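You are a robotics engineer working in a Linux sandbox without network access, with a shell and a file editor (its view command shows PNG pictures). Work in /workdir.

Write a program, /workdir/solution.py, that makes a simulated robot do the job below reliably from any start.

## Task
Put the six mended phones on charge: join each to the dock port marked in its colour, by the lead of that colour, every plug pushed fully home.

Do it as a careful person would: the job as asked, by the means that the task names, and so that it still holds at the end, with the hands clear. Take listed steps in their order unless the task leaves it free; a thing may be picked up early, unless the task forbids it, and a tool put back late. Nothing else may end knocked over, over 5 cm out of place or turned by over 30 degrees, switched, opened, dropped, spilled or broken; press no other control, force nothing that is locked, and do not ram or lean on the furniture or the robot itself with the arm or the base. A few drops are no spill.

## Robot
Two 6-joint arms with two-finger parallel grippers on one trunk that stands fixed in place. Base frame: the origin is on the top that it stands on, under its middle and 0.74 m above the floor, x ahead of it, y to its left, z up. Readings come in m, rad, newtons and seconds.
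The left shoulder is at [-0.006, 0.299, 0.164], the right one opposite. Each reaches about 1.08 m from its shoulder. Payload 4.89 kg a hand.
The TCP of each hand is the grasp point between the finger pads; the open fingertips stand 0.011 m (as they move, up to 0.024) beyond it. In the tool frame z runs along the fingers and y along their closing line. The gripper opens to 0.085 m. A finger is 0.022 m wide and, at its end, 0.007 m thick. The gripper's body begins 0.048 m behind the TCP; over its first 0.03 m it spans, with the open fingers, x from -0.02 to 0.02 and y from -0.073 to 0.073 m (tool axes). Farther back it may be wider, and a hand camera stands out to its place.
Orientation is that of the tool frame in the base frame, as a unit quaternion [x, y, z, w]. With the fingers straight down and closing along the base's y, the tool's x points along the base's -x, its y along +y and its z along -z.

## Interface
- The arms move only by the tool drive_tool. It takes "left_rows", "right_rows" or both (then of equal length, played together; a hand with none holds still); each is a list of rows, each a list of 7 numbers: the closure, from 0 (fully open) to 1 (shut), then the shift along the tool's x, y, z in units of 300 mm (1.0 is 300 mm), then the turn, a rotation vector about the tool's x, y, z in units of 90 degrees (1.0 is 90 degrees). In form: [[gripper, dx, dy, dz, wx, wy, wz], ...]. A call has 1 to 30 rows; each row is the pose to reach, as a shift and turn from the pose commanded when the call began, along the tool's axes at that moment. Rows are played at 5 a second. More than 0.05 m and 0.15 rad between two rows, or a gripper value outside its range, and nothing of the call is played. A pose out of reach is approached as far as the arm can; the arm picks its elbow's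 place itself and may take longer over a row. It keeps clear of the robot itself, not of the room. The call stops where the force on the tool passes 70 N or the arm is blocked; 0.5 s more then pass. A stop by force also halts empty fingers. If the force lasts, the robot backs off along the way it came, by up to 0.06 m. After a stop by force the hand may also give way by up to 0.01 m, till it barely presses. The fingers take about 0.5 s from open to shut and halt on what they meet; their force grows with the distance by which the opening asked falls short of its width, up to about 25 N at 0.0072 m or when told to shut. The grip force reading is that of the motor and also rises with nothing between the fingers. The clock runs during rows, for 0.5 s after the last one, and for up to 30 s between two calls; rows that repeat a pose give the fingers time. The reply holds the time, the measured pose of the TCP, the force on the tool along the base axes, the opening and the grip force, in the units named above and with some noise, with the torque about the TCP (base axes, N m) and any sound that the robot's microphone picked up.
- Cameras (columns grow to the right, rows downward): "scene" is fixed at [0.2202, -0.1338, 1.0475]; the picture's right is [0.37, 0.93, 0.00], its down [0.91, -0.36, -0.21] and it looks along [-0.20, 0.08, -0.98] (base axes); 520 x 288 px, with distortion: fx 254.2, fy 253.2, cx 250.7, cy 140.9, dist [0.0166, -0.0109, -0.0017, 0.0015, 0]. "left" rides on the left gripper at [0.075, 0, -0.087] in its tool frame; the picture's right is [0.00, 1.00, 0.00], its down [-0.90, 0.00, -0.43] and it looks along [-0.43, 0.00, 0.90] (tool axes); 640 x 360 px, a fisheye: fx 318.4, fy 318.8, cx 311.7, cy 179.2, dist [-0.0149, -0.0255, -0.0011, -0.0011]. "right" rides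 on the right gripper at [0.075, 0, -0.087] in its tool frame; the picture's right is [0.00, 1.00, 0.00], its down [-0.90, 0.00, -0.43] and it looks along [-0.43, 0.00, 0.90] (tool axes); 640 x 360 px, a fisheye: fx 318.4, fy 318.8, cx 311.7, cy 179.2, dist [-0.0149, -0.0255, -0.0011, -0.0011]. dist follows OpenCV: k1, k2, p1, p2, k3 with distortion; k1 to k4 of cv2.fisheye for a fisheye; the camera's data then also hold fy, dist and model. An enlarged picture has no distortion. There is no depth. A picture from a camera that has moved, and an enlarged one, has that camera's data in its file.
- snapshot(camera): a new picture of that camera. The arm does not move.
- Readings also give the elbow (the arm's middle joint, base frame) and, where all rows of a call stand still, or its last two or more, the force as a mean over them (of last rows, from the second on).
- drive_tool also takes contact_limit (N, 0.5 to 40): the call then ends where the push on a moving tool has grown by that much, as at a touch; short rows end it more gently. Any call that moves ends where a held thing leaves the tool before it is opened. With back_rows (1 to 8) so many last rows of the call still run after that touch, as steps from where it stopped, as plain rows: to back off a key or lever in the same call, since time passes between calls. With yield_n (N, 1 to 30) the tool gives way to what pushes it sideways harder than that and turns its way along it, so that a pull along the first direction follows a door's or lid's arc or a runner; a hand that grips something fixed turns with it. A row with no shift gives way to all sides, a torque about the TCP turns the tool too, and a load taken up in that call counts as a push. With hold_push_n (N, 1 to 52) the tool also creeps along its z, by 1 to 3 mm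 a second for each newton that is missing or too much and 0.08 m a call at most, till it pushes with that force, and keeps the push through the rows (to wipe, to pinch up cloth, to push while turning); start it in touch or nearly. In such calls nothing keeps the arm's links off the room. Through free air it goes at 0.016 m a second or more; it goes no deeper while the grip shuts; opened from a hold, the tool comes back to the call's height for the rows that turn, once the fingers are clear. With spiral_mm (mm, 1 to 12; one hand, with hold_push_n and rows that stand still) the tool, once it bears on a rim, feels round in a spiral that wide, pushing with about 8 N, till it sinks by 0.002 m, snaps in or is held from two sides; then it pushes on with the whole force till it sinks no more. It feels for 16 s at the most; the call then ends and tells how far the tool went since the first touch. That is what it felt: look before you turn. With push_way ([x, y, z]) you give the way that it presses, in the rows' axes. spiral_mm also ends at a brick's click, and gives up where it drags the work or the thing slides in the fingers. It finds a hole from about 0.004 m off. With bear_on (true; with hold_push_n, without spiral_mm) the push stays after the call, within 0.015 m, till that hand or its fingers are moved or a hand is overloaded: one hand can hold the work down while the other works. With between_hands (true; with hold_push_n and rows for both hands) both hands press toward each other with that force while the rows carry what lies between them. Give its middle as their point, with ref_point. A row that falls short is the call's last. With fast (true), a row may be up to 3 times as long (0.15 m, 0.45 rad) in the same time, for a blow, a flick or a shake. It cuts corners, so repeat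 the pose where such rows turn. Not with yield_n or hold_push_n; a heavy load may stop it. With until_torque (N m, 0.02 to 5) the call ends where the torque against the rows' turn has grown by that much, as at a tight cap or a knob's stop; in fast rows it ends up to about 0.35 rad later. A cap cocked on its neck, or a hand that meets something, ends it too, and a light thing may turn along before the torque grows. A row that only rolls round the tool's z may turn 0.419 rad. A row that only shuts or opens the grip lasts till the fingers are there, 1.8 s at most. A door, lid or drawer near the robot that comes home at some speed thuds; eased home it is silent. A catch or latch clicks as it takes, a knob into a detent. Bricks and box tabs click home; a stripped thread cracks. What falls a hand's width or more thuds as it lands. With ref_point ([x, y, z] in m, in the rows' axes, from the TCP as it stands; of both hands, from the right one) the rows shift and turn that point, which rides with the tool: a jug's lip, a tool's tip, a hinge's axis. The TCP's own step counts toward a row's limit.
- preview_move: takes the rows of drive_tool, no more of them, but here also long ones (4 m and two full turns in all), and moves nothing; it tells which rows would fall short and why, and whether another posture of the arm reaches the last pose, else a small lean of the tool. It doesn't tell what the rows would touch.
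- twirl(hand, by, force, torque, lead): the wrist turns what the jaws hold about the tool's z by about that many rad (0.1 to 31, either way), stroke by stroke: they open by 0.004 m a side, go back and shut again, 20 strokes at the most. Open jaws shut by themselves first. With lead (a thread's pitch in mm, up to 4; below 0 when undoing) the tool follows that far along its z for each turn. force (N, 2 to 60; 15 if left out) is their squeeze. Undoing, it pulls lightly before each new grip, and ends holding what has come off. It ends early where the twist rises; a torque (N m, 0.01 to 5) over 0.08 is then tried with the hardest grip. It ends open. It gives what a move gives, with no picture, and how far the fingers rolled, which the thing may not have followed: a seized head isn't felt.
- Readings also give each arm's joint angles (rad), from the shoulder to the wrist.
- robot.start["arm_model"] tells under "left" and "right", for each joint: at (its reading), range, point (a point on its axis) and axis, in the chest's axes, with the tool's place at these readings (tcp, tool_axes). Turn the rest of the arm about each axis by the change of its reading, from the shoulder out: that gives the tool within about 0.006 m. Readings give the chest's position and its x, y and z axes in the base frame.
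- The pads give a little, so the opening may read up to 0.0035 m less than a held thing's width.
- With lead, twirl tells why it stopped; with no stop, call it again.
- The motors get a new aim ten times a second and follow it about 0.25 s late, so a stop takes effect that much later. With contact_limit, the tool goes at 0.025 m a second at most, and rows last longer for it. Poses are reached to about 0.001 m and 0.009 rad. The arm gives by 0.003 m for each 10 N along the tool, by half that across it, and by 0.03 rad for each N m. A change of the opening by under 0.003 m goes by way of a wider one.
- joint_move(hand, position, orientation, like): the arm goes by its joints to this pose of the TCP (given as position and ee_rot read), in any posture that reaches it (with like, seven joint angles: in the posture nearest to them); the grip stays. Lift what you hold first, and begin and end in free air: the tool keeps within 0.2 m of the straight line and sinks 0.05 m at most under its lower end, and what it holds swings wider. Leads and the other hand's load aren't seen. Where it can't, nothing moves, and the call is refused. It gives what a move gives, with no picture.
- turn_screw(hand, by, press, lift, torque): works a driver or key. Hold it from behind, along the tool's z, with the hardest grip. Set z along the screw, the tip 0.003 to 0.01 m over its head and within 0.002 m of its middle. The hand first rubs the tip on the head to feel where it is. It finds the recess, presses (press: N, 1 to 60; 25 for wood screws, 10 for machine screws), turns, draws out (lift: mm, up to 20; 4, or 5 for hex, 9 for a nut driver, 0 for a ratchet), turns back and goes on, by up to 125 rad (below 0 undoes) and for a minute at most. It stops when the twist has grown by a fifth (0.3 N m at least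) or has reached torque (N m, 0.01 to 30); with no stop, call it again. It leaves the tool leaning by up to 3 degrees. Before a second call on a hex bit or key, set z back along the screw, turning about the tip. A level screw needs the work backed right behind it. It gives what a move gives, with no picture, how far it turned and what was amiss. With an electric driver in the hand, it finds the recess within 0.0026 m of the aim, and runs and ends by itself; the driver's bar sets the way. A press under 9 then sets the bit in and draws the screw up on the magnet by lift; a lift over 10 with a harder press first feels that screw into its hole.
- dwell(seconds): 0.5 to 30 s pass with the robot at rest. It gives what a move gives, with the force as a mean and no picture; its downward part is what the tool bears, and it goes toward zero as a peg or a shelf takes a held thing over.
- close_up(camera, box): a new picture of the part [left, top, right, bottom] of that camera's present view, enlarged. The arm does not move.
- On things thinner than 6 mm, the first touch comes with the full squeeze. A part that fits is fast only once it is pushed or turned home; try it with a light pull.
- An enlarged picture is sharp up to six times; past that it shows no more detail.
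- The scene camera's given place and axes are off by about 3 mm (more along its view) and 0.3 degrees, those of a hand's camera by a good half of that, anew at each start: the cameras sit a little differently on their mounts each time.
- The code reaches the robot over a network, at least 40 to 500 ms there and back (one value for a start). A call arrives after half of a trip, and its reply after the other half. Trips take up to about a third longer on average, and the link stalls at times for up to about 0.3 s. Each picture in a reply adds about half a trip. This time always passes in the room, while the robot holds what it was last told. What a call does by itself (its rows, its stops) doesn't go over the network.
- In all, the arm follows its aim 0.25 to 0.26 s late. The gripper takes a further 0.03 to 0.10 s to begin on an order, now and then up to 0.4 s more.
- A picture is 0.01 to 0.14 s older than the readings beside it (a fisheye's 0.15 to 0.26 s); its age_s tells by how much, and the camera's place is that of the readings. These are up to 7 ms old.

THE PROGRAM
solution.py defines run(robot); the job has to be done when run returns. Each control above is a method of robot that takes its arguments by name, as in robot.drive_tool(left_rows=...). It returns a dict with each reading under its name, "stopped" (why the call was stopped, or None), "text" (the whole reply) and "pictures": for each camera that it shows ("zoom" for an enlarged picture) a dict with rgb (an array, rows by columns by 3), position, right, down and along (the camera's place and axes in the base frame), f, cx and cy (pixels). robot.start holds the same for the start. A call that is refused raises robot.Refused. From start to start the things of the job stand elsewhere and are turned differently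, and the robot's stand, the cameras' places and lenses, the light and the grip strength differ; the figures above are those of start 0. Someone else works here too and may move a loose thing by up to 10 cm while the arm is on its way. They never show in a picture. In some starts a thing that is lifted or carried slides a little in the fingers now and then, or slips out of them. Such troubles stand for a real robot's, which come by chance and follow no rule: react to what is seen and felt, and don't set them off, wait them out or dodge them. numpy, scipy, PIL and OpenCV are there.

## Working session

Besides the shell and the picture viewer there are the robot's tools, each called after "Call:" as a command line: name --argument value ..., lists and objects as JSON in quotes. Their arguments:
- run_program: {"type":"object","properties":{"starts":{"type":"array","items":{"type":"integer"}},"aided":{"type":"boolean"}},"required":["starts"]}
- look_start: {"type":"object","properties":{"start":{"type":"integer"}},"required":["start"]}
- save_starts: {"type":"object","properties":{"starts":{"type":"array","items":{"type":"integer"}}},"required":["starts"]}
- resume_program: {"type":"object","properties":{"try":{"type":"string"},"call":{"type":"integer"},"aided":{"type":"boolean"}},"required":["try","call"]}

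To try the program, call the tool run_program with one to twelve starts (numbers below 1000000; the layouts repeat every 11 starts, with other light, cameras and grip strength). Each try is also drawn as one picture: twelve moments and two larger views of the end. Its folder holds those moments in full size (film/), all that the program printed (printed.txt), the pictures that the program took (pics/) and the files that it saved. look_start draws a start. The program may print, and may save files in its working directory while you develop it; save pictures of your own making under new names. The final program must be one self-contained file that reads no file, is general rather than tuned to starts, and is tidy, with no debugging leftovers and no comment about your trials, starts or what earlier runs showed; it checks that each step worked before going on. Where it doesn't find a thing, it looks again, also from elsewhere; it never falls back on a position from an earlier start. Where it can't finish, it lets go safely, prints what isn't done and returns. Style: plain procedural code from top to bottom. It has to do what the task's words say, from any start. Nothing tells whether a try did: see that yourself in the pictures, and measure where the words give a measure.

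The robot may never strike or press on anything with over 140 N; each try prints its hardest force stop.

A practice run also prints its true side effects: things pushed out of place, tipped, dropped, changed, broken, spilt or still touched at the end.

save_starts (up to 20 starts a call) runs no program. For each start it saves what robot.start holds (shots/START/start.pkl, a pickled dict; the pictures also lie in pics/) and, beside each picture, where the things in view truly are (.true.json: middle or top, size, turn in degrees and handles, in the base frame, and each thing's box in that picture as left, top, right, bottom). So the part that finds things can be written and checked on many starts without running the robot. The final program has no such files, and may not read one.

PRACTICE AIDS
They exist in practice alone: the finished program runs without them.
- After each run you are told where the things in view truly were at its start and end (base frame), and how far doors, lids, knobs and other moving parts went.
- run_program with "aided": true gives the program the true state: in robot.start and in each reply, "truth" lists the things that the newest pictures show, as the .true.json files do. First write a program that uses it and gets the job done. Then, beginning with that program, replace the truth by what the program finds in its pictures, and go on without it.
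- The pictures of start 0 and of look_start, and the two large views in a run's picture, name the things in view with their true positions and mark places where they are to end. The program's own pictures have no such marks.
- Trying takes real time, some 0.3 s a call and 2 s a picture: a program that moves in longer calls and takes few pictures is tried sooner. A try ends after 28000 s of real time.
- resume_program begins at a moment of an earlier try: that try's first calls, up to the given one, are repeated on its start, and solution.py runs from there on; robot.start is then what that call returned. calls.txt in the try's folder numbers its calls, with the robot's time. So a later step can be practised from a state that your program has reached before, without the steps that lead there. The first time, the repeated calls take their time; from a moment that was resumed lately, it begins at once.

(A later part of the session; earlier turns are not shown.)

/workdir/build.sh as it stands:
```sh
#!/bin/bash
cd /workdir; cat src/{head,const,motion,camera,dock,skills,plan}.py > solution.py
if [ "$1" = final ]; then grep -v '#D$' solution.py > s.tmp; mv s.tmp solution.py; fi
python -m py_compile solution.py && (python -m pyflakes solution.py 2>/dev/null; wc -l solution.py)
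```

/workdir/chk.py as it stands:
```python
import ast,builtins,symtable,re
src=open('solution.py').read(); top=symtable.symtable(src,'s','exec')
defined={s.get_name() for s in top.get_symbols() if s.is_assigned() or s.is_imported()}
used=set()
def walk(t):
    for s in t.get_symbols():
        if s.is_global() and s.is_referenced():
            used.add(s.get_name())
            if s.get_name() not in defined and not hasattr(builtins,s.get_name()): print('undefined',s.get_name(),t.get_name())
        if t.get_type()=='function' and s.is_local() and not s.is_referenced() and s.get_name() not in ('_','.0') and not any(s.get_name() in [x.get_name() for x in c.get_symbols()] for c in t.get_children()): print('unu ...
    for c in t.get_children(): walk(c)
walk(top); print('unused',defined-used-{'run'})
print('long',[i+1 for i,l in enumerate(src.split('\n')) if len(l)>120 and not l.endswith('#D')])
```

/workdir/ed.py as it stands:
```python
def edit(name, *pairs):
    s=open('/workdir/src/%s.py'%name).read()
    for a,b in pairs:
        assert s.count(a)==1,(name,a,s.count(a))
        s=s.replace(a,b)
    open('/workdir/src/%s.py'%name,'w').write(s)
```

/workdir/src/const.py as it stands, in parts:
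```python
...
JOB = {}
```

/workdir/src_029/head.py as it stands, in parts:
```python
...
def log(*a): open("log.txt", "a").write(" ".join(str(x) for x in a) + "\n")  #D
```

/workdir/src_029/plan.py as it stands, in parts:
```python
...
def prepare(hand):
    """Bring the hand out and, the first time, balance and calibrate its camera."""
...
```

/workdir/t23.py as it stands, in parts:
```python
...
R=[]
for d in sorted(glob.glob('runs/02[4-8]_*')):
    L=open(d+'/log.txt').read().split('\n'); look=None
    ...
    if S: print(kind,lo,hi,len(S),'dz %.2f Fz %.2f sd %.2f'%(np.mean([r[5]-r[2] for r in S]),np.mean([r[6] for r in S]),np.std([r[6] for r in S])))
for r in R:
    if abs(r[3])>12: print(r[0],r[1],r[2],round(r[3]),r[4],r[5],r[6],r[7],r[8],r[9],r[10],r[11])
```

Call:
run_program --starts '[55,57,58,62,63,64]'

```text
start 55: the program ran to its end; ended at 1450 s after 780 calls; force stops 0; side effects: none; picture: runs/030_start55/film.png
truly, at the start (base frame, m): red charging lead middle [0.084, 0.049, 0.002]; red small plug middle [0.171, 0.055, 0.004], turned -101.0 degrees; red large plug middle [0.162, 0.01, 0.005], turned -101.0 degrees; yellow charging lead middle [0.062, 0.281, 0.002]; yellow small plug middle [0.15, 0.274, 0.004], turned -109.0 degrees; yellow large plug middle [0.134, 0.231, 0.005], turned -109.0 degrees; green charging lead middle [0.1, -0.173, 0.002]; green small plug middle [0.166, -0.121, 0.004], turned -61.0 degrees; green large plug middle [0.189, -0.161, 0.005], turned -61.0 degrees; blue charging lead middle [0.067, 0.172, 0.002]; blue small plug middle [0.154, 0.18, 0.004], turned -99.0 degrees; blue large plug middle [0.146, 0.135, 0.005], turned -99.0 degrees; white charging lead middle [0.029, -0.268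, 0.002]; white small plug middle [0.095, -0.211, 0.004], turned -65.0 degrees; white large plug middle [0.115, -0.253, 0.005], turned -65.0 degrees; purple charging lead middle [0.057, -0.07, 0.002]
truly, at the end (base frame, m): red charging lead middle [0.131, 0.172, 0.036]; red small plug middle [0.208, 0.236, 0.07], turned -90.0 degrees; red large plug middle [0.208, 0.104, 0.03], turned -90.0 degrees; yellow charging lead middle [0.135, 0.171, 0.028]; yellow small plug middle [0.208, 0.148, 0.07], turned -90.0 degrees; yellow large plug middle [0.208, 0.192, 0.03], turned -90.0 degrees; green charging lead middle [0.129, 0.052, 0.033]; green small plug middle [0.208, 0.06, 0.07], turned -90.0 degrees; green large plug middle [0.208, 0.016, 0.03], turned -90.0 degrees; blue charging lead middle [0.132, -0.091, 0.036]; blue small plug middle [0.208, -0.028, 0.07], turned -90.0 degrees; blue large plug middle [0.208, -0.16, 0.031], turned -90.0 degrees; white charging lead middle [0.136, -0.092, 0.028]; white small plug middle [0.208, -0.116, 0.069], turned -90.0 degrees; white large plug middle [0.209, -0.072, 0.03], turned -90.0 degrees; purple charging lead middle [0.129, -0.22, 0.03]
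All six phones are on charge.

start 57: the program ran to its end; ended at 1665 s after 1082 calls; force stops 0; side effects: none; picture: runs/030_start57/film.png
truly, at the start (base frame, m): red charging lead middle [0.013, 0.066, 0.003]; red small plug middle [0.098, 0.089, 0.004], turned -91.0 degrees; red large plug middle [0.099, 0.042, 0.005], turned -91.0 degrees; yellow charging lead middle [-0.005, 0.19, 0.002]; yellow small plug middle [0.049, 0.259, 0.004], turned -53.0 degrees; yellow large plug middle [0.077, 0.222, 0.005], turned -53.0 degrees; green charging lead middle [0.088, -0.184, 0.002]; green small plug middle [0.158, -0.135, 0.004], turned -66.0 degrees; green large plug middle [0.177, -0.177, 0.005], turned -66.0 degrees; blue charging lead middle [0.104, 0.099, 0.002]; blue small plug middle [0.19, 0.083, 0.004], turned -115.0 degrees; blue large plug middle [0.171, 0.041, 0.005], turned -115.0 degrees; white charging lead middle [0.002, -0.27, 0.002]; white small plug middle [0.075, -0.223, 0.004], turned -72.0 degrees; white large plug middle [0.09, -0.267, 0.005], turned -72.0 degrees; purple charging lead middle [0.103, -0.065, 0.002]
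truly, at the end (base frame, m): red charging lead middle [0.132, 0.173, 0.032]; red small plug middle [0.208, 0.235, 0.07], turned -90.0 degrees; red large plug middle [0.208, 0.104, 0.031], turned -90.0 degrees; yellow charging lead middle [0.138, 0.17, 0.031]; yellow small plug middle [0.208, 0.148, 0.07], turned -90.0 degrees; yellow large plug middle [0.208, 0.192, 0.03], turned -90.0 degrees; green charging lead middle [0.129, 0.05, 0.032]; green small plug middle [0.208, 0.059, 0.07], turned -90.0 degrees; green large plug middle [0.209, 0.016, 0.03], turned -90.0 degrees; blue charging lead middle [0.134, -0.093, 0.029]; blue small plug middle [0.208, -0.028, 0.069], turned -90.0 degrees; blue large plug middle [0.209, -0.16, 0.03], turned -90.0 degrees; white charging lead middle [0.139, -0.094, 0.029]; white small plug middle [0.208, -0.117, 0.069], turned -90.0 degrees; white large plug middle [0.209, -0.072, 0.03], turned -90.0 degrees; purple charging lead middle [0.129, -0.218, 0.03]
All six phones are on charge.

start 58: the program ran to its end; ended at 1269 s after 779 calls; force stops 0; side effects: none; picture: runs/030_start58/film.png
truly, at the start (base frame, m): red charging lead middle [0.071, 0.064, 0.002]; red small plug middle [0.158, 0.055, 0.004], turned -108.0 degrees; red large plug middle [0.144, 0.014, 0.005], turned -111.0 degrees; yellow charging lead middle [0.081, 0.241, 0.002]; yellow small plug middle [0.147, 0.298, 0.004], turned -65.0 degrees; yellow large plug middle [0.167, 0.257, 0.005], turned -65.0 degrees; green charging lead middle [0.041, -0.153, 0.002]; green small plug middle [0.127, -0.136, 0.004], turned -94.0 degrees; green large plug middle [0.124, -0.182, 0.005], turned -94.0 degrees; blue charging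 lead middle [0.079, 0.148, 0.002]; blue small plug middle [0.159, 0.195, 0.004], turned -70.0 degrees; blue large plug middle [0.161, 0.147, 0.005], turned -69.0 degrees; white charging lead middle [0.108, -0.268, 0.002]; white small plug middle [0.183, -0.223, 0.004], turned -74.0 degrees; white large plug middle [0.196, -0.267, 0.005], turned -74.0 degrees; purple charging lead middle [0.024, -0.067, 0.002]
truly, at the end (base frame, m): red charging lead middle [0.131, 0.173, 0.037]; red small plug middle [0.208, 0.236, 0.071], turned -90.0 degrees; red large plug middle [0.208, 0.104, 0.03], turned -90.0 degrees; yellow charging lead middle [0.135, 0.171, 0.029]; yellow small plug middle [0.208, 0.148, 0.069], turned -90.0 degrees; yellow large plug middle [0.208, 0.192, 0.03], turned -90.0 degrees; green charging lead middle [0.128, 0.043, 0.031]; green small plug middle [0.208, 0.06, 0.07], turned -90.0 degrees; green large plug middle [0.209, 0.016, 0.03], turned -90.0 degrees; blue charging lead middle [0.135, -0.089, 0.028]; blue small plug middle [0.208, -0.028, 0.07], turned -90.0 degrees; blue large plug middle [0.209, -0.16, 0.03], turned -90.0 degrees; white charging lead middle [0.141, -0.091, 0.028]; white small plug middle [0.208, -0.116, 0.07], turned -90.0 degrees; white large plug middle [0.208, -0.072, 0.031], turned -90.0 degrees; purple charging lead middle [0.128, -0.22, 0.03]
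All six phones are on charge.

start 62: the program ran to its end; ended at 1366 s after 947 calls; force stops 0; side effects: none; picture: runs/030_start62/film.png
truly, at the start (base frame, m): red charging lead middle [0.104, 0.017, 0.002]; red small plug middle [0.185, 0.052, 0.004], turned -82.0 degrees; red large plug middle [0.192, 0.007, 0.005], turned -82.0 degrees; yellow charging lead middle [0.071, 0.283, 0.002]; yellow small plug middle [0.159, 0.285, 0.004], turned -103.0 degrees; yellow large plug middle [0.148, 0.241, 0.005], turned -103.0 degrees; green charging lead middle [-0.023, -0.086, 0.002]; green small plug middle [0.059, -0.054, 0.004], turned -84.0 degrees; green large plug middle [0.064, -0.1, 0.005], turned -84.0 degrees; blue charging lead middle [0.08, 0.178, 0.002]; blue small plug middle [0.166, 0.166, 0.004], turned -113.0 degrees; blue large plug middle [0.148, 0.123, 0.005], turned -113.0 degrees; white charging lead middle [0.054, -0.249, 0.002]; white small plug middle [0.137, -0.276, 0.004], turned -123.0 degrees; white large plug middle [0.112, -0.314, 0.005], turned -123.0 degrees; purple charging lead middle [0.117, -0.129, 0.002]
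truly, at the end (base frame, m): red charging lead middle [0.132, 0.173, 0.032]; red small plug middle [0.208, 0.236, 0.069], turned -90.0 degrees; red large plug middle [0.208, 0.104, 0.03], turned -90.0 degrees; yellow charging lead middle [0.137, 0.17, 0.031]; yellow small plug middle [0.208, 0.148, 0.069], turned -90.0 degrees; yellow large plug middle [0.208, 0.192, 0.029], turned -90.0 degrees; green charging lead middle [0.128, 0.041, 0.031]; green small plug middle [0.208, 0.06, 0.07], turned -90.0 degrees; green large plug middle [0.209, 0.016, 0.03], turned -90.0 degrees; blue charging lead middle [0.134, -0.093, 0.028]; blue small plug middle [0.208, -0.028, 0.07], turned -90.0 degrees; blue large plug middle [0.209, -0.16, 0.03], turned -90.0 degrees; white charging lead middle [0.14, -0.1, 0.029]; white small plug middle [0.208, -0.116, 0.07], turned -90.0 degrees; white large plug middle [0.208, -0.072, 0.03], turned -90.0 degrees; purple charging lead middle [0.134, -0.221, 0.033]
All six phones are on charge.

start 63: the program ran to its end; ended at 1207 s after 746 calls; force stops 0; side effects: none; picture: runs/030_start63/film.png
truly, at the start (base frame, m): red charging lead middle [0.07, 0.057, 0.002]; red small plug middle [0.158, 0.06, 0.004], turned -103.0 degrees; red large plug middle [0.148, 0.015, 0.005], turned -103.0 degrees; yellow charging lead middle [0.013, 0.267, 0.002]; yellow small plug middle [0.096, 0.297, 0.004], turned -85.0 degrees; yellow large plug middle [0.1, 0.251, 0.005], turned -85.0 degrees; green charging lead middle [-0.011, -0.073, 0.003]; green small plug middle [0.076, -0.056, 0.004], turned -92.0 degrees; green large plug middle [0.07, -0.1, 0.005], turned -92.0 degrees; blue charging lead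 middle [0.026, 0.164, 0.002]; blue small plug middle [0.112, 0.18, 0.004], turned -95.0 degrees; blue large plug middle [0.108, 0.134, 0.005], turned -95.0 degrees; white charging lead middle [0.121, -0.241, 0.002]; white small plug middle [0.2, -0.278, 0.004], turned -130.0 degrees; white large plug middle [0.171, -0.313, 0.005], turned -130.0 degrees; purple charging lead middle [0.072, -0.06, 0.002]
truly, at the end (base frame, m): red charging lead middle [0.131, 0.172, 0.037]; red small plug middle [0.208, 0.236, 0.07], turned -90.0 degrees; red large plug middle [0.208, 0.104, 0.03], turned -90.0 degrees; yellow charging lead middle [0.135, 0.169, 0.029]; yellow small plug middle [0.208, 0.148, 0.069], turned -90.0 degrees; yellow large plug middle [0.208, 0.192, 0.03], turned -90.0 degrees; green charging lead middle [0.128, 0.043, 0.032]; green small plug middle [0.208, 0.061, 0.07], turned -90.0 degrees; green large plug middle [0.208, 0.016, 0.03], turned -90.0 degrees; blue charging lead middle [0.134, -0.092, 0.028]; blue small plug middle [0.208, -0.028, 0.07], turned -90.0 degrees; blue large plug middle [0.209, -0.16, 0.03], turned -90.0 degrees; white charging lead middle [0.139, -0.098, 0.029]; white small plug middle [0.208, -0.116, 0.07], turned -90.0 degrees; white large plug middle [0.208, -0.072, 0.029], turned -90.0 degrees; purple charging lead middle [0.129, -0.218, 0.03]
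All six phones are on charge.

start 64: the program ran to its end; ended at 1207 s after 766 calls; force stops 0; side effects: none; picture: runs/030_start64/film.png
truly, at the start (base frame, m): red charging lead middle [0.024, 0.067, 0.002]; red small plug middle [0.112, 0.073, 0.004], turned -101.0 degrees; red large plug middle [0.103, 0.028, 0.005], turned -101.0 degrees; yellow charging lead middle [0.016, 0.239, 0.003]; yellow small plug middle [0.103, 0.267, 0.004], turned -86.0 degrees; yellow large plug middle [0.098, 0.211, 0.005], turned -92.0 degrees; green charging lead middle [0.084, -0.161, 0.002]; green small plug middle [0.17, -0.145, 0.004], turned -95.0 degrees; green large plug middle [0.166, -0.191, 0.005], turned -96.0 degrees; blue charging lead middle [0.105, 0.208, 0.002]; blue small plug middle [0.192, 0.201, 0.004], turned -110.0 degrees; blue large plug middle [0.177, 0.157, 0.005], turned -109.0 degrees; white charging lead middle [0.022, -0.216, 0.002]; white small plug middle [0.107, -0.235, 0.004], turned -118.0 degrees; white large plug middle [0.086, -0.276, 0.005], turned -118.0 degrees; purple charging lead middle [0.116, -0.088, 0.002]
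truly, at the end (base frame, m): red charging lead middle [0.133, 0.172, 0.031]; red small plug middle [0.208, 0.236, 0.07], turned -90.0 degrees; red large plug middle [0.208, 0.104, 0.03], turned -90.0 degrees; yellow charging lead middle [0.138, 0.17, 0.031]; yellow small plug middle [0.208, 0.148, 0.07], turned -90.0 degrees; yellow large plug middle [0.208, 0.192, 0.03], turned -90.0 degrees; green charging lead middle [0.128, 0.042, 0.031]; green small plug middle [0.208, 0.06, 0.069], turned -90.0 degrees; green large plug middle [0.208, 0.016, 0.03], turned -90.0 degrees; blue charging lead middle [0.131, -0.092, 0.037]; blue small plug middle [0.208, -0.028, 0.07], turned -90.0 degrees; blue large plug middle [0.208, -0.16, 0.031], turned -90.0 degrees; white charging lead middle [0.136, -0.095, 0.029]; white small plug middle [0.208, -0.116, 0.07], turned -90.0 degrees; white large plug middle [0.209, -0.072, 0.03], turned -90.0 degrees; purple charging lead middle [0.129, -0.217, 0.029]
All six phones are on charge.
```

```bash
cd /workdir && cp -r src src_030 && python fl.py 030 | grep -v "^  F.*short [5-9]" | cut -c1-200; grep -c "leant\|blocked;" runs/030*/log.txt; sed -i "s#runs/02\[4-8\]_\*#runs/0[23][90]_*#; s/^for r in R:/for r in []:/" t23.py; python t23.py
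```

```text
030_start55 Lwl> Rbl> Ryl Rrl Rgl Lpl Lwl! Lwl! Lws! Lwl Lwl Rbl! Rbl! Rbs! Rbl Rbl Rys Rws Rgs Lps Lbs Rrs t 1436.3 | All six phones are on charge.
  v0  note: heap [0.011]
  F v63 | left white small port
  D v73 | left white large port white | note: cable [303. 378.   5.] 9 | short 0.2
  D v107 | right blue large port blue | note: cable [ 308. -417.    5.] 6 | short 0.2
030_start57 Lpl> Rbl> Rrl> Ryl Rrl! Lgl Lwl Lpl! Rbl! Rbl! Lbl! Lbl! Lbl! Rbl! Rbs Rbl Rrl! Rrs! Lpl! Lpl Lpl Rrl Rrl Rws Rys Rgs Lps Lbs Rrs t 1655.0 | All six phones are on charge.
  v0  note: heap [0.008]
  F v60 | right blue large port | v63 (349,-403,8° s0.7 c0.402) | short 4.8
  F v66 | right blue large port | v69 (348,-403,9° s0.7 c0.412) | short 0.5 | v70 tilt None | touch [2.1 0.2 -0.2] | p 11 - [2.6 -0.7 -0.5] | touch [1.9 0.2 2.9] | p 11 - [2.1 -0.1 3. ] | touch [2. 0.
  v85  note: lay anew blue large ([152.0, -155.0, 4.0], -12, 0.0)
  F v115 | right red small port
  F v125 | left purple large port red | v128 (344,385,8° s0.69 c0.992) | short 0.5 | v129 tilt None | touch [1.8 -0.6 0.3] | p 11 - [2.2 -0.1 -0.1] | touch [1.6 -0.1 3.2] | p 11 - [1.8 -0.1 3.3] | tou
  v150  note: lay anew purple small ([185.0, -179.0, 4.0], 8, 0.0)
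  D v150 | left purple large port red | short -0.5 | v150 ['heard: pop'] | v151 tilt None | touch [2.9 -0.1 0.5] | p 11 - [5.2 -0.2 0.7] | p 18 snap [9.5 -0.2 0.4]
  D v159 | right red large port red | note: cable [ 304. -518.    5.] 1 | short 0.8
  D v172 | right white small port | v175 (158,-130,-81° s0.93 c0.0) | short 0.1 | v176 tilt None | touch [3.3 0. -0.7] | p 11 - [5.4 0. -0.7] | p 18 snap [9.8 0. -0.7] | note: regrip | p 20 snap [7.1 
  D v179 | right yellow small port | v182 (165,138,-71° s0.88 c0.0) | short 0.1 | v183 tilt None | touch [4.4 0.3 -0.6] | p 11 - [6.5 0.8 -0.5] | p 18 snap [10.4 1. -0.4] | note: regrip | p 20 snap [8
  D v200 | left blue small port | v203 (144,-57,39° s0.72 c0.0) | short 0.1 | v204 tilt None | touch [1.3 0.5 -1. ] | p 11 - [1.9 0.7 -0.7] | touch [-0.1 -0.4 2.9] | p 11 - [3.5 -0.4 3. ] | p 18 - [5.
030_start58 Lwl> Rbl> Ryl Rrl Lgl Lpl Lwl! Rbl! Rwl Rwl Rbl! Rbs! Rbs! Rbl Rbl Rws Rys Rgs Lps Lbs Rrs t 1257.8 | All six phones are on charge.
  v0  note: heap [0.011]
  F v51 | left white large port | v54 (346,382,6° s0.92 c0.157) | short 0.3 | v55 tilt None | touch [3. 0.6 -0.4] | p 11 - [3.2 0.7 -0.4] | touch [3.1 -1.2 3.7] | p 11 - [3.3 -1.1 3.5] | touch [3.1 -0
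  D v64 | right white large port | v67 (148,-74,-2° s0.98 c0.125) | short 2.7 | v68 tilt None | touch [-1.4 -0.1 0.7] | p 11 - [2.6 -0.2 1.1] | p 18 snap [7.4 -0.2 0.9]
  v72  note: lay anew white small ([182.0, -103.0, 4.0], -57, 0.0)
  D v72 | right white large port | short 0.2 | v72 ['heard: pop'] | v73 tilt None | touch [2.5 0.4 0.3] | p 11 - [4.9 -0.2 0.4] | p 18 snap [9.3 -0.3 0.5]
  D v100 | right blue large port blue | note: cable [ 304. -417.    5.] 5 | short 1.0
  D v127 | right green small port | v130 (183,72,10° s0.87 c0.105) | short 0.3 | v131 tilt None | touch [2.9 0.2 -0.8] | p 11 - [4.7 0.2 -0.6] | p 18 snap [9.2 0. -0.6] | note: regrip | p 20 snap [6.7
030_start62 Lpl> Rbl> Ryl Rrl Rgl Lwl! Lwl! Lws Lpl! Lwl! Lpl Lws! Lws! Lws! Lwl! Lwl Rbl! Rbl! Rbs! Rbl Rbl Rws Rys Rgs Lps Lbs Rrs t 1356.6 | All six phones are on charge.
  v0  note: heap [0.011]
  F v44 | left white large port | no reach 9
  F v49 | left white large port | no reach 9
  F v58 | left purple large port | v61 (348,387,4° s0.62 c0.080) | short 0.9 | v62 tilt None | touch [3.8 0.6 -0.7] | p 11 - [4.2 0.4 -0.6] | touch [3.6 -0.4 3.9] | p 11 - [3.8 -0.4 3.9] | touch [3.6 
  F v65 | left white large port
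  F v79 | left white small port | v80 (352,515,-3° s0.88 c0.880) | short 0.5
  F v92 | left white small port white | note: cable [312. 522.   4.] 7 | short 2.5
  D v112 | left white large port white | v115 (359,501,27° s0.96 c0.145) | short 2.9 | v116 tilt None | touch [2.1 0.2 -0.6] | p 11 - [4.9 0.1 -0.2] | p 18 snap [9.8 0.3 0.1]
  D v140 | right blue large port blue | note: cable [ 307. -413.    5.] 7 | short 1.1
030_start63 Lpl> Rbl> Ryl Rrl Rgl Lwl Lpl! Rbl! Rbl! Rbs! Rbl Rbl Lpl Lpl Lgs Lws Lps Lys Lbs Rrs t 1196.8 | All six phones are on charge.
  v0  note: heap [0.008]
  F v51 | left purple large port | v54 (343,386,9° s0.72 c1.235) | short 13.2
  F v69 | right blue small port
  D v79 | right blue large port blue purple | note: cable [ 309. -409.    5.] 8 | short 0.0
  D v97 | left purple large port | note: cable [302. 381.   5.] 14 | short 0.3
  D v145 | right red small port | v148 (142,231,51° s0.85 c0.0) | short 0.0 | v149 tilt None | touch [2.8 0.3 -0. ] | p 11 - [5. -0. 0.3] | p 18 snap [9.1 -0.1 -0.3] | note: regrip | p 20 snap [6.7 -0
030_start64 Lpl> Rbl> Ryl Rrl Lgl Lwl Lpl! Rbl! Rbl! Lbl! Lbl Lpl! Lps! Lpl Lpl Lps Lws Lgs Lys Lbs Rrs t 1196.8 | All six phones are on charge.
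  v0  note: heap [0.011]
  F v63 | right blue large port | v66 (349,-407,8° s0.67 c0.620) | short 0.5 | v67 tilt None | touch [3.3 0.1 -0.4] | p 11 - [3.7 -0.3 -0.5] | touch [3.2 -0.3 2.7] | p 11 - [3.4 0. 2.6] | touch [3. 0.
  F v89 | left purple small port
  D v99 | left purple large port purple | note: cable [306. 375.   5.] 11 | short -0.3
runs/030_start55/log.txt:0
runs/030_start57/log.txt:0
runs/030_start58/log.txt:0
runs/030_start62/log.txt:0
runs/030_start63/log.txt:0
runs/030_start64/log.txt:0
180
large -1 -0.35 12 dz 0.51 Fz 1.12 sd 1.14
large -0.35 -0.15 18 dz 0.10 Fz 0.26 sd 0.64
large -0.15 0.05 13 dz 0.02 Fz 0.15 sd 0.62
large 0.05 0.25 18 dz -0.01 Fz 0.40 sd 0.78
large 0.25 1 40 dz -0.09 Fz 0.45 sd 1.04
small -1 -0.35 12 dz 0.27 Fz 0.92 sd 0.50
small -0.35 -0.15 7 dz 0.06 Fz -0.01 sd 0.85
small -0.15 0.05 14 dz -0.02 Fz -0.07 sd 0.61
small 0.05 0.25 18 dz -0.07 Fz 0.18 sd 0.43
small 0.25 1 21 dz -0.18 Fz 0.50 sd 0.92
```

```bash
cd /workdir && python - <<'E'
from ed import edit
edit('plan',
('''    JOB["heap"] = [(0.008, 0.011, 0.014)[int(abs(robot.start["left_position"][0]) * 1e4) % 3]]; log("  note: heap", JOB["heap"])  #D
''','''    JOB["leans"] = [0.3, 0.6, 0.15, 0.6]  #D
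'''),
('''    if JOB.get("heap") and colour not in JOB["heap"]: JOB["heap"].append(colour); half = half / np.linalg.norm(half) * JOB["heap"][0]  #D
''',''),
('''    if not prepare(hand):
        return False
    if home and laid:''','''    JOB["lean"] = JOB["leans"].pop(0) if goal == "aside" and JOB.get("leans") else 0  #D
    if not prepare(hand):
        return False
    if home and laid:'''))
edit('skills',('''    for goal, opening in ways[skip:] + ways[:skip]:
''','''    if JOB.get("lean"): ways.sort(key=lambda way: abs(way[0][4] - JOB["lean"])); log("  note: lean", ways and ways[0][0][4])  #D
    for goal, opening in ways[skip:] + ways[:skip]:
'''))
E
./build.sh
```

```text
1385 solution.py
```

Call:
run_program --starts '[55,57,59,61]'

```text
start 55: the program ran to its end; ended at 1112 s after 575 calls; force stops 0; side effects: none; picture: runs/031_start55/film.png
truly, at the start (base frame, m): red charging lead middle [0.084, 0.049, 0.002]; red small plug middle [0.171, 0.055, 0.004], turned -101.0 degrees; red large plug middle [0.162, 0.01, 0.005], turned -101.0 degrees; yellow charging lead middle [0.062, 0.281, 0.002]; yellow small plug middle [0.15, 0.274, 0.004], turned -109.0 degrees; yellow large plug middle [0.134, 0.231, 0.005], turned -109.0 degrees; green charging lead middle [0.1, -0.173, 0.002]; green small plug middle [0.166, -0.121, 0.004], turned -61.0 degrees; green large plug middle [0.189, -0.161, 0.005], turned -61.0 degrees; blue charging lead middle [0.067, 0.172, 0.002]; blue small plug middle [0.154, 0.18, 0.004], turned -99.0 degrees; blue large plug middle [0.146, 0.135, 0.005], turned -99.0 degrees; white charging lead middle [0.029, -0.268, 0.002]; white small plug middle [0.095, -0.211, 0.004], turned -65.0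 degrees; white large plug middle [0.115, -0.253, 0.005], turned -65.0 degrees; purple charging lead middle [0.057, -0.07, 0.002]
truly, at the end (base frame, m): red charging lead middle [0.133, 0.174, 0.027]; red small plug middle [0.208, 0.236, 0.069], turned -90.0 degrees; red large plug middle [0.208, 0.104, 0.03], turned -90.0 degrees; yellow charging lead middle [0.138, 0.172, 0.029]; yellow small plug middle [0.208, 0.148, 0.07], turned -90.0 degrees; yellow large plug middle [0.208, 0.192, 0.03], turned -90.0 degrees; green charging lead middle [0.129, 0.052, 0.033]; green small plug middle [0.208, 0.06, 0.07], turned -90.0 degrees; green large plug middle [0.208, 0.016, 0.03], turned -90.0 degrees; blue charging lead middle [0.131, -0.092, 0.036]; blue small plug middle [0.208, -0.028, 0.07], turned -90.0 degrees; blue large plug middle [0.209, -0.16, 0.03], turned -90.0 degrees; white charging lead middle [0.136, -0.096, 0.028]; white small plug middle [0.208, -0.116, 0.069], turned -90.0 degrees; white large plug middle [0.209, -0.072, 0.03], turned -90.0 degrees; purple charging lead middle [0.129, -0.22, 0.03]
All six phones are on charge.

start 57: the program ran to its end; ended at 1038 s after 648 calls; force stops 0; side effects: none; picture: runs/031_start57/film.png
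truly, at the start (base frame, m): red charging lead middle [0.013, 0.066, 0.003]; red small plug middle [0.098, 0.089, 0.004], turned -91.0 degrees; red large plug middle [0.099, 0.042, 0.005], turned -91.0 degrees; yellow charging lead middle [-0.005, 0.19, 0.002]; yellow small plug middle [0.049, 0.259, 0.004], turned -53.0 degrees; yellow large plug middle [0.077, 0.222, 0.005], turned -53.0 degrees; green charging lead middle [0.088, -0.184, 0.002]; green small plug middle [0.158, -0.135, 0.004], turned -66.0 degrees; green large plug middle [0.177, -0.177, 0.005], turned -66.0 degrees; blue charging lead middle [0.104, 0.099, 0.002]; blue small plug middle [0.19, 0.083, 0.004], turned -115.0 degrees; blue large plug middle [0.171, 0.041, 0.005], turned -115.0 degrees; white charging lead middle [0.002, -0.27, 0.002]; white small plug middle [0.075, -0.223, 0.004], turned -72.0 degrees; white large plug middle [0.09, -0.267, 0.005], turned -72.0 degrees; purple charging lead middle [0.103, -0.065, 0.002]
truly, at the end (base frame, m): red charging lead middle [0.131, 0.172, 0.036]; red small plug middle [0.208, 0.236, 0.07], turned -90.0 degrees; red large plug middle [0.208, 0.104, 0.03], turned -90.0 degrees; yellow charging lead middle [0.135, 0.172, 0.028]; yellow small plug middle [0.208, 0.149, 0.069], turned -90.0 degrees; yellow large plug middle [0.208, 0.192, 0.03], turned -90.0 degrees; green charging lead middle [0.129, 0.051, 0.032]; green small plug middle [0.208, 0.06, 0.07], turned -90.0 degrees; green large plug middle [0.209, 0.016, 0.03], turned -90.0 degrees; blue charging lead middle [0.131, -0.092, 0.036]; blue small plug middle [0.208, -0.028, 0.07], turned -90.0 degrees; blue large plug middle [0.208, -0.16, 0.031], turned -90.0 degrees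; white charging lead middle [0.136, -0.095, 0.029]; white small plug middle [0.208, -0.116, 0.069], turned -90.0 degrees; white large plug middle [0.209, -0.072, 0.03], turned -90.0 degrees; purple charging lead middle [0.129, -0.219, 0.029]
All six phones are on charge.

start 59: the program ran to its end; ended at 955 s after 543 calls; force stops 0; side effects: none; picture: runs/031_start59/film.png
truly, at the start (base frame, m): red charging lead middle [0.111, 0.072, 0.002]; red small plug middle [0.199, 0.064, 0.004], turned -110.0 degrees; red large plug middle [0.183, 0.021, 0.005], turned -110.0 degrees; yellow charging lead middle [0.106, 0.255, 0.002]; yellow small plug middle [0.174, 0.311, 0.004], turned -66.0 degrees; yellow large plug middle [0.193, 0.269, 0.005], turned -66.0 degrees; green charging lead middle [0.063, -0.117, 0.003]; green small plug middle [0.148, -0.136, 0.004], turned -118.0 degrees; green large plug middle [0.126, -0.177, 0.005], turned -118.0 degrees; blue charging lead middle [0.06, 0.149, 0.002]; blue small plug middle [0.126, 0.205, 0.004], turned -65.0 degrees; blue large plug middle [0.146, 0.163, 0.005], turned -65.0 degrees; white charging lead middle [0.114, -0.285, 0.002]; white small plug middle [0.197, -0.257, 0.004], turned -86.0 degrees; white large plug middle [0.2, -0.303, 0.005], turned -86.0 degrees; purple charging lead middle [0.064, -0.064, 0.003]
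truly, at the end (base frame, m): red charging lead middle [0.131, 0.172, 0.036]; red small plug middle [0.208, 0.236, 0.07], turned -89.0 degrees; red large plug middle [0.209, 0.104, 0.03], turned -90.0 degrees; yellow charging lead middle [0.136, 0.172, 0.028]; yellow small plug middle [0.208, 0.147, 0.069], turned -90.0 degrees; yellow large plug middle [0.209, 0.192, 0.03], turned -90.0 degrees; green charging lead middle [0.128, 0.043, 0.031]; green small plug middle [0.208, 0.06, 0.07], turned -90.0 degrees; green large plug middle [0.208, 0.016, 0.03], turned -90.0 degrees; blue charging lead middle [0.133, -0.094, 0.029]; blue small plug middle [0.208, -0.028, 0.069], turned -90.0 degrees; blue large plug middle [0.209, -0.16, 0.03], turned -90.0 degrees; white charging lead middle [0.139, -0.097, 0.03]; white small plug middle [0.208, -0.116, 0.07], turned -90.0 degrees; white large plug middle [0.208, -0.072, 0.031], turned -90.0 degrees; purple charging lead middle [0.128, -0.22, 0.03]
All six phones are on charge.

start 61: the program ran to its end; ended at 1066 s after 543 calls; force stops 0; side effects: none; picture: runs/031_start61/film.png
truly, at the start (base frame, m): red charging lead middle [0.05, 0.071, 0.003]; red small plug middle [0.137, 0.064, 0.004], turned -111.0 degrees; red large plug middle [0.121, 0.021, 0.005], turned -109.0 degrees; yellow charging lead middle [0.032, 0.235, 0.003]; yellow small plug middle [0.119, 0.26, 0.004], turned -89.0 degrees; yellow large plug middle [0.115, 0.202, 0.005], turned -95.0 degrees; green charging lead middle [0.075, -0.101, 0.002]; green small plug middle [0.159, -0.127, 0.004], turned -123.0 degrees; green large plug middle [0.134, -0.166, 0.005], turned -122.0 degrees; blue charging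 lead middle [0.104, 0.194, 0.002]; blue small plug middle [0.181, 0.229, 0.004], turned -85.0 degrees; blue large plug middle [0.194, 0.182, 0.005], turned -83.0 degrees; white charging lead middle [0.06, -0.272, 0.002]; white small plug middle [0.137, -0.229, 0.004], turned -76.0 degrees; white large plug middle [0.148, -0.274, 0.005], turned -76.0 degrees; purple charging lead middle [0.111, 0.011, 0.002]
truly, at the end (base frame, m): red charging lead middle [0.131, 0.173, 0.037]; red small plug middle [0.208, 0.236, 0.07], turned -90.0 degrees; red large plug middle [0.208, 0.104, 0.03], turned -90.0 degrees; yellow charging lead middle [0.135, 0.171, 0.028]; yellow small plug middle [0.208, 0.148, 0.069], turned -90.0 degrees; yellow large plug middle [0.208, 0.192, 0.03], turned -90.0 degrees; green charging lead middle [0.128, 0.044, 0.031]; green small plug middle [0.208, 0.06, 0.07], turned -90.0 degrees; green large plug middle [0.209, 0.016, 0.03], turned -90.0 degrees; blue charging lead middle [0.134, -0.093, 0.029]; blue small plug middle [0.208, -0.028, 0.069], turned -90.0 degrees; blue large plug middle [0.208, -0.16, 0.03], turned -90.0 degrees; white charging lead middle [0.139, -0.097, 0.029]; white small plug middle [0.208, -0.116, 0.07], turned -90.0 degrees; white large plug middle [0.208, -0.072, 0.03], turned -90.0 degrees; purple charging lead middle [0.129, -0.218, 0.029]
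All six phones are on charge.
```

```bash
cd /workdir && python fl.py 031 | cut -c1-260; grep -c "leant\|blocked;" runs/031*/log.txt; for s in 55 57 59 61; do python fl.py 031_start$s all | grep -A0 "port | v[0-9]* (3[0-9][0-9]," | cut -c1-170; done; grep -h "^    [lr] " runs/031*/log.txt | grep -o "\['[^h].*" | sort | uniq -c | sort -rn | head
```

```text
031_start55 Lwl> Rbl> Ryl Rrl Rgl Lpl Lwl Rbl Rws Rys! Rgs Lys Lps Lbs Rrs t 1098.0 | All six phones are on charge.
  D v9 | left white large aside | note: lean 0.3 | v10 (114,-254,26° s0.97 c0.0) | note: lean 0.3 | short 0.5
  D v13 | right blue large aside | note: lean 0.3 | v20 (147,134,-9° s0.87 c0.0) | note: lean 0.3 | short 0.4
  F v72 | right yellow small port | v75 (158,130,-77° s0.88 c0.0) | short -0.1 | stopped in row 11 (right hand): the held thing left the tool; the commanded pose is now th
031_start57 Lpl> Rbl> Rrl> Ryl Rrl Lgl Lwl Lpl Rbl! Lbl! Lbl Lws Lys Lgs Lps Lbs Rrs t 1027.8 | All six phones are on charge.
  D v9 | left purple large aside | note: lean 0.15 | v10 (191,-56,20° s0.85 c0.0) | note: lean 0.15 | short -0.3
  D v13 | right blue large aside | note: lean 0.3 | v20 (170,40,-25° s0.86 c0.0) | note: lean 0.3 | short 0.3
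  D v23 | right red large aside | note: lean 0.15 | v24 (111,39,-67° s0.88 c0.0) | note: lean 0.15 | short -0.2
  F v62 | right blue large port | v65 (348,-418,2° s0.84 c0.0) | short 0.1 | v66 tilt None | touch [-0.1 -0.7 0.4] | p 11 - [0.3 -1.1 -0.1] | touch [-0.3 -0.4 3.1] | p 11 - [0.1 -0.3 3.2] | touch [0.1 -0. -2.8] | p 11 - [0.2 -0.1 -3.5]
  F v69 | left blue large port | v72 (151,-158,-7° s0.86 c0.407) | short 6.1
031_start59 Lwl> Lpl Rbl> Ryl Rrl Rgl Lwl Rbl Rys Rws Rgs Lps Lbs Rrs t 943.8 | All six phones are on charge.
  D v9 | left white large aside | note: lean 0.0 | v10 (200,-303,3° s0.97 c0.0) | note: lean 0.0 | short 0.3
  D v20 | right blue large aside | note: lean 0.3 | v27 (146,163,25° s0.86 c0.002) | note: lean 0.3 | short -0.2
031_start61 Lwl> Lpl Rbl> Ryl Rrl Lgl Lwl Rbl Rys Rws Rgs Lps Lbs Rrs t 1051.9 | All six phones are on charge.
  D v9 | left white large aside | note: lean 0.3 | v10 (147,-273,14° s0.96 c0.0) | note: lean 0.3 | short -0.6
  D v20 | right blue large aside | note: lean 0.0 | v27 (194,181,7° s0.84 c0.0) | note: lean 0.0 | short 1.2
runs/031_start55/log.txt:0
runs/031_start57/log.txt:0
runs/031_start59/log.txt:0
runs/031_start61/log.txt:0
  D v51 | left white large port | v54 (342,369,1° s0.98 c0.0) | short -0.3 | v55 tilt None | touch [-0.4 0.5 -0.3] | p 11 - [4.4 0.2 -0.2] | p 18 snap [9.4 0.3 0.2]
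  D v58 | right blue large port | v61 (346,-419,2° s0.87 c0.0) | short -0.2 | v62 tilt None | touch [0.1 -0.3 -0.1] | p 11 - [4.4 0.3 -0.3] | p 18 snap [9.8 0.3 -0.4]
  D v34 | right red large port | v37 (346,-525,4° s0.84 c0.0) | short 0.5 | v38 tilt None | touch [1.1 0.3 -0.7] | p 11 - [4.5 1. -0.5] | p 18 snap [9.7 0.9 -0.6]
--
  D v55 | left purple large port | v58 (342,371,3° s0.84 c0.0) | short 0.4 | v59 tilt None | touch [-0.9 -0.5 0.3] | p 11 - [3.5 -0.2 0.5] | p 18 snap [8.3 0. 0.9]
  F v62 | right blue large port | v65 (348,-418,2° s0.84 c0.0) | short 0.1 | v66 tilt None | touch [-0.1 -0.7 0.4] | p 11 - [0.3 -1.1 -0.1] | touch [-0.3 -0.4 3.1] | p 11
  D v51 | left white large port | v54 (342,369,5° s0.96 c0.0) | short 0.3 | v55 tilt None | touch [1.3 0.3 0.5] | p 11 - [5.2 0.1 0.6] | p 18 snap [10.1 0.3 0.5]
  D v58 | right blue large port | v61 (347,-419,3° s0.85 c0.0) | short 1.3 | v62 tilt None | touch [2.1 -0. -0.4] | p 11 - [5.2 -0.1 -0.1] | p 18 snap [9.7 0.1 -0.2]
  D v51 | left white large port | v54 (347,373,3° s0.97 c0.0) | short 0.7 | v55 tilt None | touch [0.3 0.3 -0.2] | p 11 - [5.8 -0.7 0.4] | p 18 snap [10.4 -0.8 0.6]
  D v58 | right blue large port | v61 (342,-421,2° s0.85 c0.0) | short -0.1 | v62 tilt None | touch [1.8 0.5 -0.3] | p 11 - [4.5 0.9 0.1] | p 18 snap [9.5 0.6 -0. ]
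```

```bash
cd /workdir && python - <<'E'
from ed import edit
edit('plan',('''    JOB["leans"] = [0.3, 0.6, 0.15, 0.6]  #D
''',''),('''    JOB["lean"] = JOB["leans"].pop(0) if goal == "aside" and JOB.get("leans") else 0  #D
''',''))
edit('skills',('''    if JOB.get("lean"): ways.sort(key=lambda way: abs(way[0][4] - JOB["lean"])); log("  note: lean", ways and ways[0][0][4])  #D
''',''))
E
cp -r src src_031; ./build.sh final && python chk.py; grep -n "#D\|log(\|pickle\|time\.\|truth\|open(" solution.py; grep -n "#" solution.py | cut -c1-150; sed -n 1,50p solution.py; sed -n '/^def cable_grip/,/^# Handling/p;/^def set_aside/,/^def note_curl/p;/^def work/,$p' solution.py
```

```text
1348 solution.py
unused local done path
unused local line take_in
unused local middle rim_model
unused local width rim_model
unused local height rim_model
unused local at outline
unused local cover outline
unused local blur edge_maps
unused local scale edge_maps
unused local points plan_view
unused local model misfit
unused local model misfit
unused local waiting obstacles
unused local test obstacles
unused local first laid_without
unused local aside laid_without
unused local hand free_slots
unused local cheapest to_set_aside
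unused local colour cheapest
unused local hand cheapest
unused local home run
unused set()
long []
267:        return ((np.log(light) - 3 * np.maximum(np.hypot(a, b) / light - 0.12, 0)) / 0.3).astype(np.float32)
282:    masks["white"] = colourness(rgb, "white") > np.log(1.17 * bench + 4) / 0.3
367:    maps = colourness(view["balanced"], colour), np.log(view["balanced"].mean(axis=-1) + 8) / 0.3
539:    strip = np.log(strip.min(axis=2) + 20) if colour == "white" else colourness(strip, colour)
20:# Hue (degrees) and saturation of each colour once the bench is balanced to grey.
24:# Length, width and height of a plug's body and metal tip, the size of its port's outline, how far the body must
25:# stick out ahead of the TCP for the gripper to stay clear of the dock or the phone, and the heights above the
26:# port's middle that are tried in turn; then the cable's thickness.
33:# The dock: heights above the bench, its depth, and the width of the band round a port.
40:PLAN_HEIGHT = 0.005                  # the level at which the bench is mapped
41:FINGERTIPS = 0.0238                  # how far the nearly shut fingers reach beyond the TCP
42:WRIST = 0.32                         # how far the wrist reaches back from the TCP
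43:SAFE_HEIGHT = 0.118                  # the TCP's height that clears the phones
44:BACK_OFF = 0.009                     # the step back after a push, half of which the arm's give takes up
45:HANG_BACK, HANG_DOWN = 0.078, 0.293  # where the loose plug of a lead that hangs free is, from the TCP
48:# The robot, the state of each arm, and all that has been seen and done.
52:# Moving the arms
209:# Pictures, and the ports and plugs in them
493:# The dock and its ports
642:# Looking over the bench
744:# Handling a plug
1068:# The order of the work
"""Put six phones on charge: join each to the dock port of its colour with the lead of that colour.

The hand cameras find the dock, the ports and the plugs. Each lead is lifted by its large plug and laid out as a
loop before its ports, and that plug goes into the dock; leads that are in the way are first set aside. Then the
small plugs go into the phones. A plug counts as home once it is heard to snap, and all are looked at in the end.
"""
from itertools import product

import cv2
import numpy as np
from scipy import ndimage
from scipy.optimize import least_squares
from scipy.spatial.transform import Rotation

UP = np.array([0.0, 0.0, 1.0])
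DOWN = np.diag([-1.0, 1.0, -1.0])
SIDE = {"left": 1, "right": -1}
OTHER = {"left": "right", "right": "left", "large": "small", "small": "large"}

# Hue (degrees) and saturation of each colour once the bench is balanced to grey.
COLOURS = {"red": (2, 1.05), "yellow": (47, 0.85), "green": (126, 0.45), "blue": (221, 0.68),
           "purple": (269, 0.45), "white": None}

# Length, width and height of a plug's body and metal tip, the size of its port's outline, how far the body must
# stick out ahead of the TCP for the gripper to stay clear of the dock or the phone, and the heights above the
# port's middle that are tried in turn; then the cable's thickness.
PLUGS = {"large": {"body": (0.0236, 0.0158, 0.009), "tip": (0.009, 0.012, 0.0045), "rim": (0.0138, 0.0063),
                   "ahead": 0.0175, "search": (0, 0.003, -0.003)},
         "small": {"body": (0.0217, 0.0118, 0.007), "tip": (0.0065, 0.0083, 0.0026), "rim": (0.0095, 0.0037),
                   "ahead": 0.015, "search": (0, 0.0025, -0.002)}}
CABLE = 0.0036

# The dock: heights above the bench, its depth, and the width of the band round a port.
PORT_HEIGHT = {"large": 0.03, "small": 0.07}
LABEL_HEIGHT = 0.052
PHONE_TOP = 0.075
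DOCK_DEPTH = 0.2
RIM_BAND = 0.0006

PLAN_HEIGHT = 0.005                  # the level at which the bench is mapped
FINGERTIPS = 0.0238                  # how far the nearly shut fingers reach beyond the TCP
WRIST = 0.32                         # how far the wrist reaches back from the TCP
SAFE_HEIGHT = 0.118                  # the TCP's height that clears the phones
BACK_OFF = 0.009                     # the step back after a push, half of which the arm's give takes up
HANG_BACK, HANG_DOWN = 0.078, 0.293  # where the loose plug of a lead that hangs free is, from the TCP
NO_CLUTTER = (np.zeros((0, 3)), 0)

# The robot, the state of each arm, and all that has been seen and done.
JOB = {}

def cable_grip(points, masks, mask):
    """The freest piece of cable close to a lead's thickest place, given as a stand-in for the plug that it leads
    to. The side that the loop lies on tells which plug that is."""
    heap, spots = points.reshape(-1, 3)[np.argmax(thickness(mask, 0.001))], points[mask]
    apart = np.linalg.norm(spots - heap, axis=1)
    pieces = []
    for start in spots[np.abs(apart - 0.04) < 0.0005]:
        near = spots[np.linalg.norm(spots - start, axis=1) < 0.008]
        middle = near.mean(axis=0)
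        spread, ways = np.linalg.eigh((near - middle).T @ (near - middle))
        if len(near) > 25 and spread[2] > 6 * spread[1]:
            way = ways[:, 2] * np.sign(ways[:, 2] @ (heap - middle))
            loop = spots[(apart > 0.035) & (apart < 0.16)].mean(axis=0)
            kind = "large" if np.cross(way, loop - middle)[2] * JOB["curl"] > 0 else "small"
            place = middle + way * PLUGS[kind]["ahead"] + UP * (PLUGS[kind]["body"][2] / 2 - PLAN_HEIGHT)
            pieces.append({"kind": kind, "place": place, "yaw": np.arctan2(way[1], way[0]), "roll": 0, "cable": True})
            pieces[-1]["round"] = clutter_round(pieces[-1], points, masks)
    pieces = [piece for piece in pieces if any(grasps(piece, NO_CLUTTER, JOB["home"]))]
    pieces.sort(key=lambda piece: finger_room(piece, piece["round"])[0])
    return {piece["kind"]: piece for piece in pieces[:1]}


def survey_leads(hand, stray=()):
    """Note each lead's loose plugs and the places that it covers. Stray leads are also sought beside the dock,
    and are to be taken by the cable if their plugs can't be made out or gripped."""
    wide = bool(stray)
    views = overview(hand, wide)
    if not views:
        return
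    low, high = ((-0.035, -0.58), (0.45, 0.58)) if wide else ((-0.035, -0.37), (JOB["face"][0], 0.37))
    points, source, masks = scan(views, low, high, 0.001)
    for colour in COLOURS:
        if all((colour, kind) in JOB["home"] for kind in PLUGS):
            continue
        plugs = find_plugs(views, source, points, masks[colour], colour)
        if colour in stray and (not plugs or troubles(colour) > 2):
            plugs.update(cable_grip(points, masks, masks[colour] & (source >= 0)))
            JOB["laid"].discard(colour)
        if wide or colour not in JOB["slots"].values():
            JOB["plugs"][colour] = plugs
        parts = ndimage.label(ndimage.binary_dilation(masks[colour], iterations=4))[0]
        own = [parts[np.linalg.norm(points - body_middle(plug), axis=-1) < 0.005] for plug in plugs.values()]
        JOB["covers"][colour] = in_dock_frame(points[masks[colour] & np.isin(parts, np.concatenate([[], *own]))])
        for plug in plugs.values():
            plug["clutter"] = finger_room(plug, clutter_round(plug, points, masks))[0]


# Handling a plug
def set_aside(hand):
    """Lay the held lead out as a narrow loop beside the dock or, with no room there, in its lane. The first few
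    times, that gives it a fresh start."""
    colour, slots = JOB["held"]["colour"], free_slots(hand)
    if slots:
        middle = spot(0.145, JOB["ends"][hand] + (0.09 + 0.105 * slots[0]) * SIDE[hand], 0)
    else:
        middle = spot(-0.06, np.mean(lane(colour)), 0)
    half = JOB["across"] * JOB["curl"] * (0.028 if JOB["held"]["kind"] == "small" else -0.025)
    if not carry(hand, middle - half, middle + half):
        return False
    put_down(hand)
    JOB["slots"].update({(hand, slot): colour for slot in slots[:1]})
    JOB["asides"][colour] += 1
    if JOB["asides"][colour] > 4:
        return False
    JOB["failures"] = {pick: count for pick, count in JOB["failures"].items() if pick[1] != colour}
    return True


def do_step(hand, colour, kind, goal):
    """Take the plug and bring it to its port, or set its lead aside; whether that worked."""
    laid, home = colour in JOB["laid"], (colour, kind) in JOB["home"]
    plugging = goal == "port" and (kind == "large" or laid)
    if not prepare(hand):
        return False
    if home and laid:
        return reseat(hand, colour, kind)
    if plugging and not home and not locate_port(hand, colour, kind) and (colour, kind) not in JOB["measured"]:
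        return False
    if not (grip_seated(hand, colour, kind) and draw_out(hand) if home else pick(hand, colour, kind)):
        return False
    JOB["slots"] = {slot: lead for slot, lead in JOB["slots"].items() if lead != colour}
    if not laid:
        if not plugging or JOB["held"]["roll"] or JOB["held"]["width"] == CABLE:
            return set_aside(hand)
        shift = turn(-2.1 * JOB["curl"] * JOB["lays"][colour])[:, 0] * 0.008 * (JOB["lays"][colour] > 0)
        if not carry(hand, rest(colour, "small") + shift, rest(colour, "large")):
            return False
        JOB["laid"].add(colour)
        JOB["lays"][colour] += 1
    if JOB["held"]["roll"] or not insert(hand):
        return False
    JOB["home"].add((colour, kind))
    return True


def recover(hand):
    """After a step that failed: lay down what is still held, and rise."""
    if JOB["held"] and JOB["reply"][hand + "_width"] > 0.002:
        put_down(hand, 0.01)
    elif JOB["held"]:
        let_go(hand)


def note_curl():
def work():
    """Step by step, with a new look at the bench before each, till nothing is left that can be done."""
    checks = 0
    for _ in range(70):
        if "pop" in JOB["heard"]:
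            check_seats(JOB["out"])
        if len(JOB["home"]) < 12:
            survey_leads(JOB["out"])
            if "curl" not in JOB:
                note_curl()
            if strays():
                survey_leads(JOB["out"], strays())
            review(JOB["out"])
        step = next_step()
        if step:
            done = do_step(*step)
            if not done:
                JOB["failures"][step[:3]] = JOB["failures"].get(step[:3], 0) + 1
                recover(step[0])
            continue
        check_seats(JOB["out"])
        checks += 1
        if len(JOB["home"]) == 12 and not JOB["ajar"] or checks > 2:
            return


def run(robot):
    begin(robot)
    if prepare("left") or prepare("right"):
        work()
    hand = JOB["out"]
    now = JOB[hand]["pose"]
    move(hand, raised(now, max(now[2], 0.2)), pose([0.25, 0.1 * SIDE[hand], 0.3]), opening=0.085)
    home = JOB["home"] - set(JOB["ajar"])
    missing = [f"{colour} {kind} plug" for colour, kind in product(COLOURS, PLUGS) if (colour, kind) not in home]
    print("Not pushed home: " + ", ".join(missing) if missing else "All six phones are on charge.")
```

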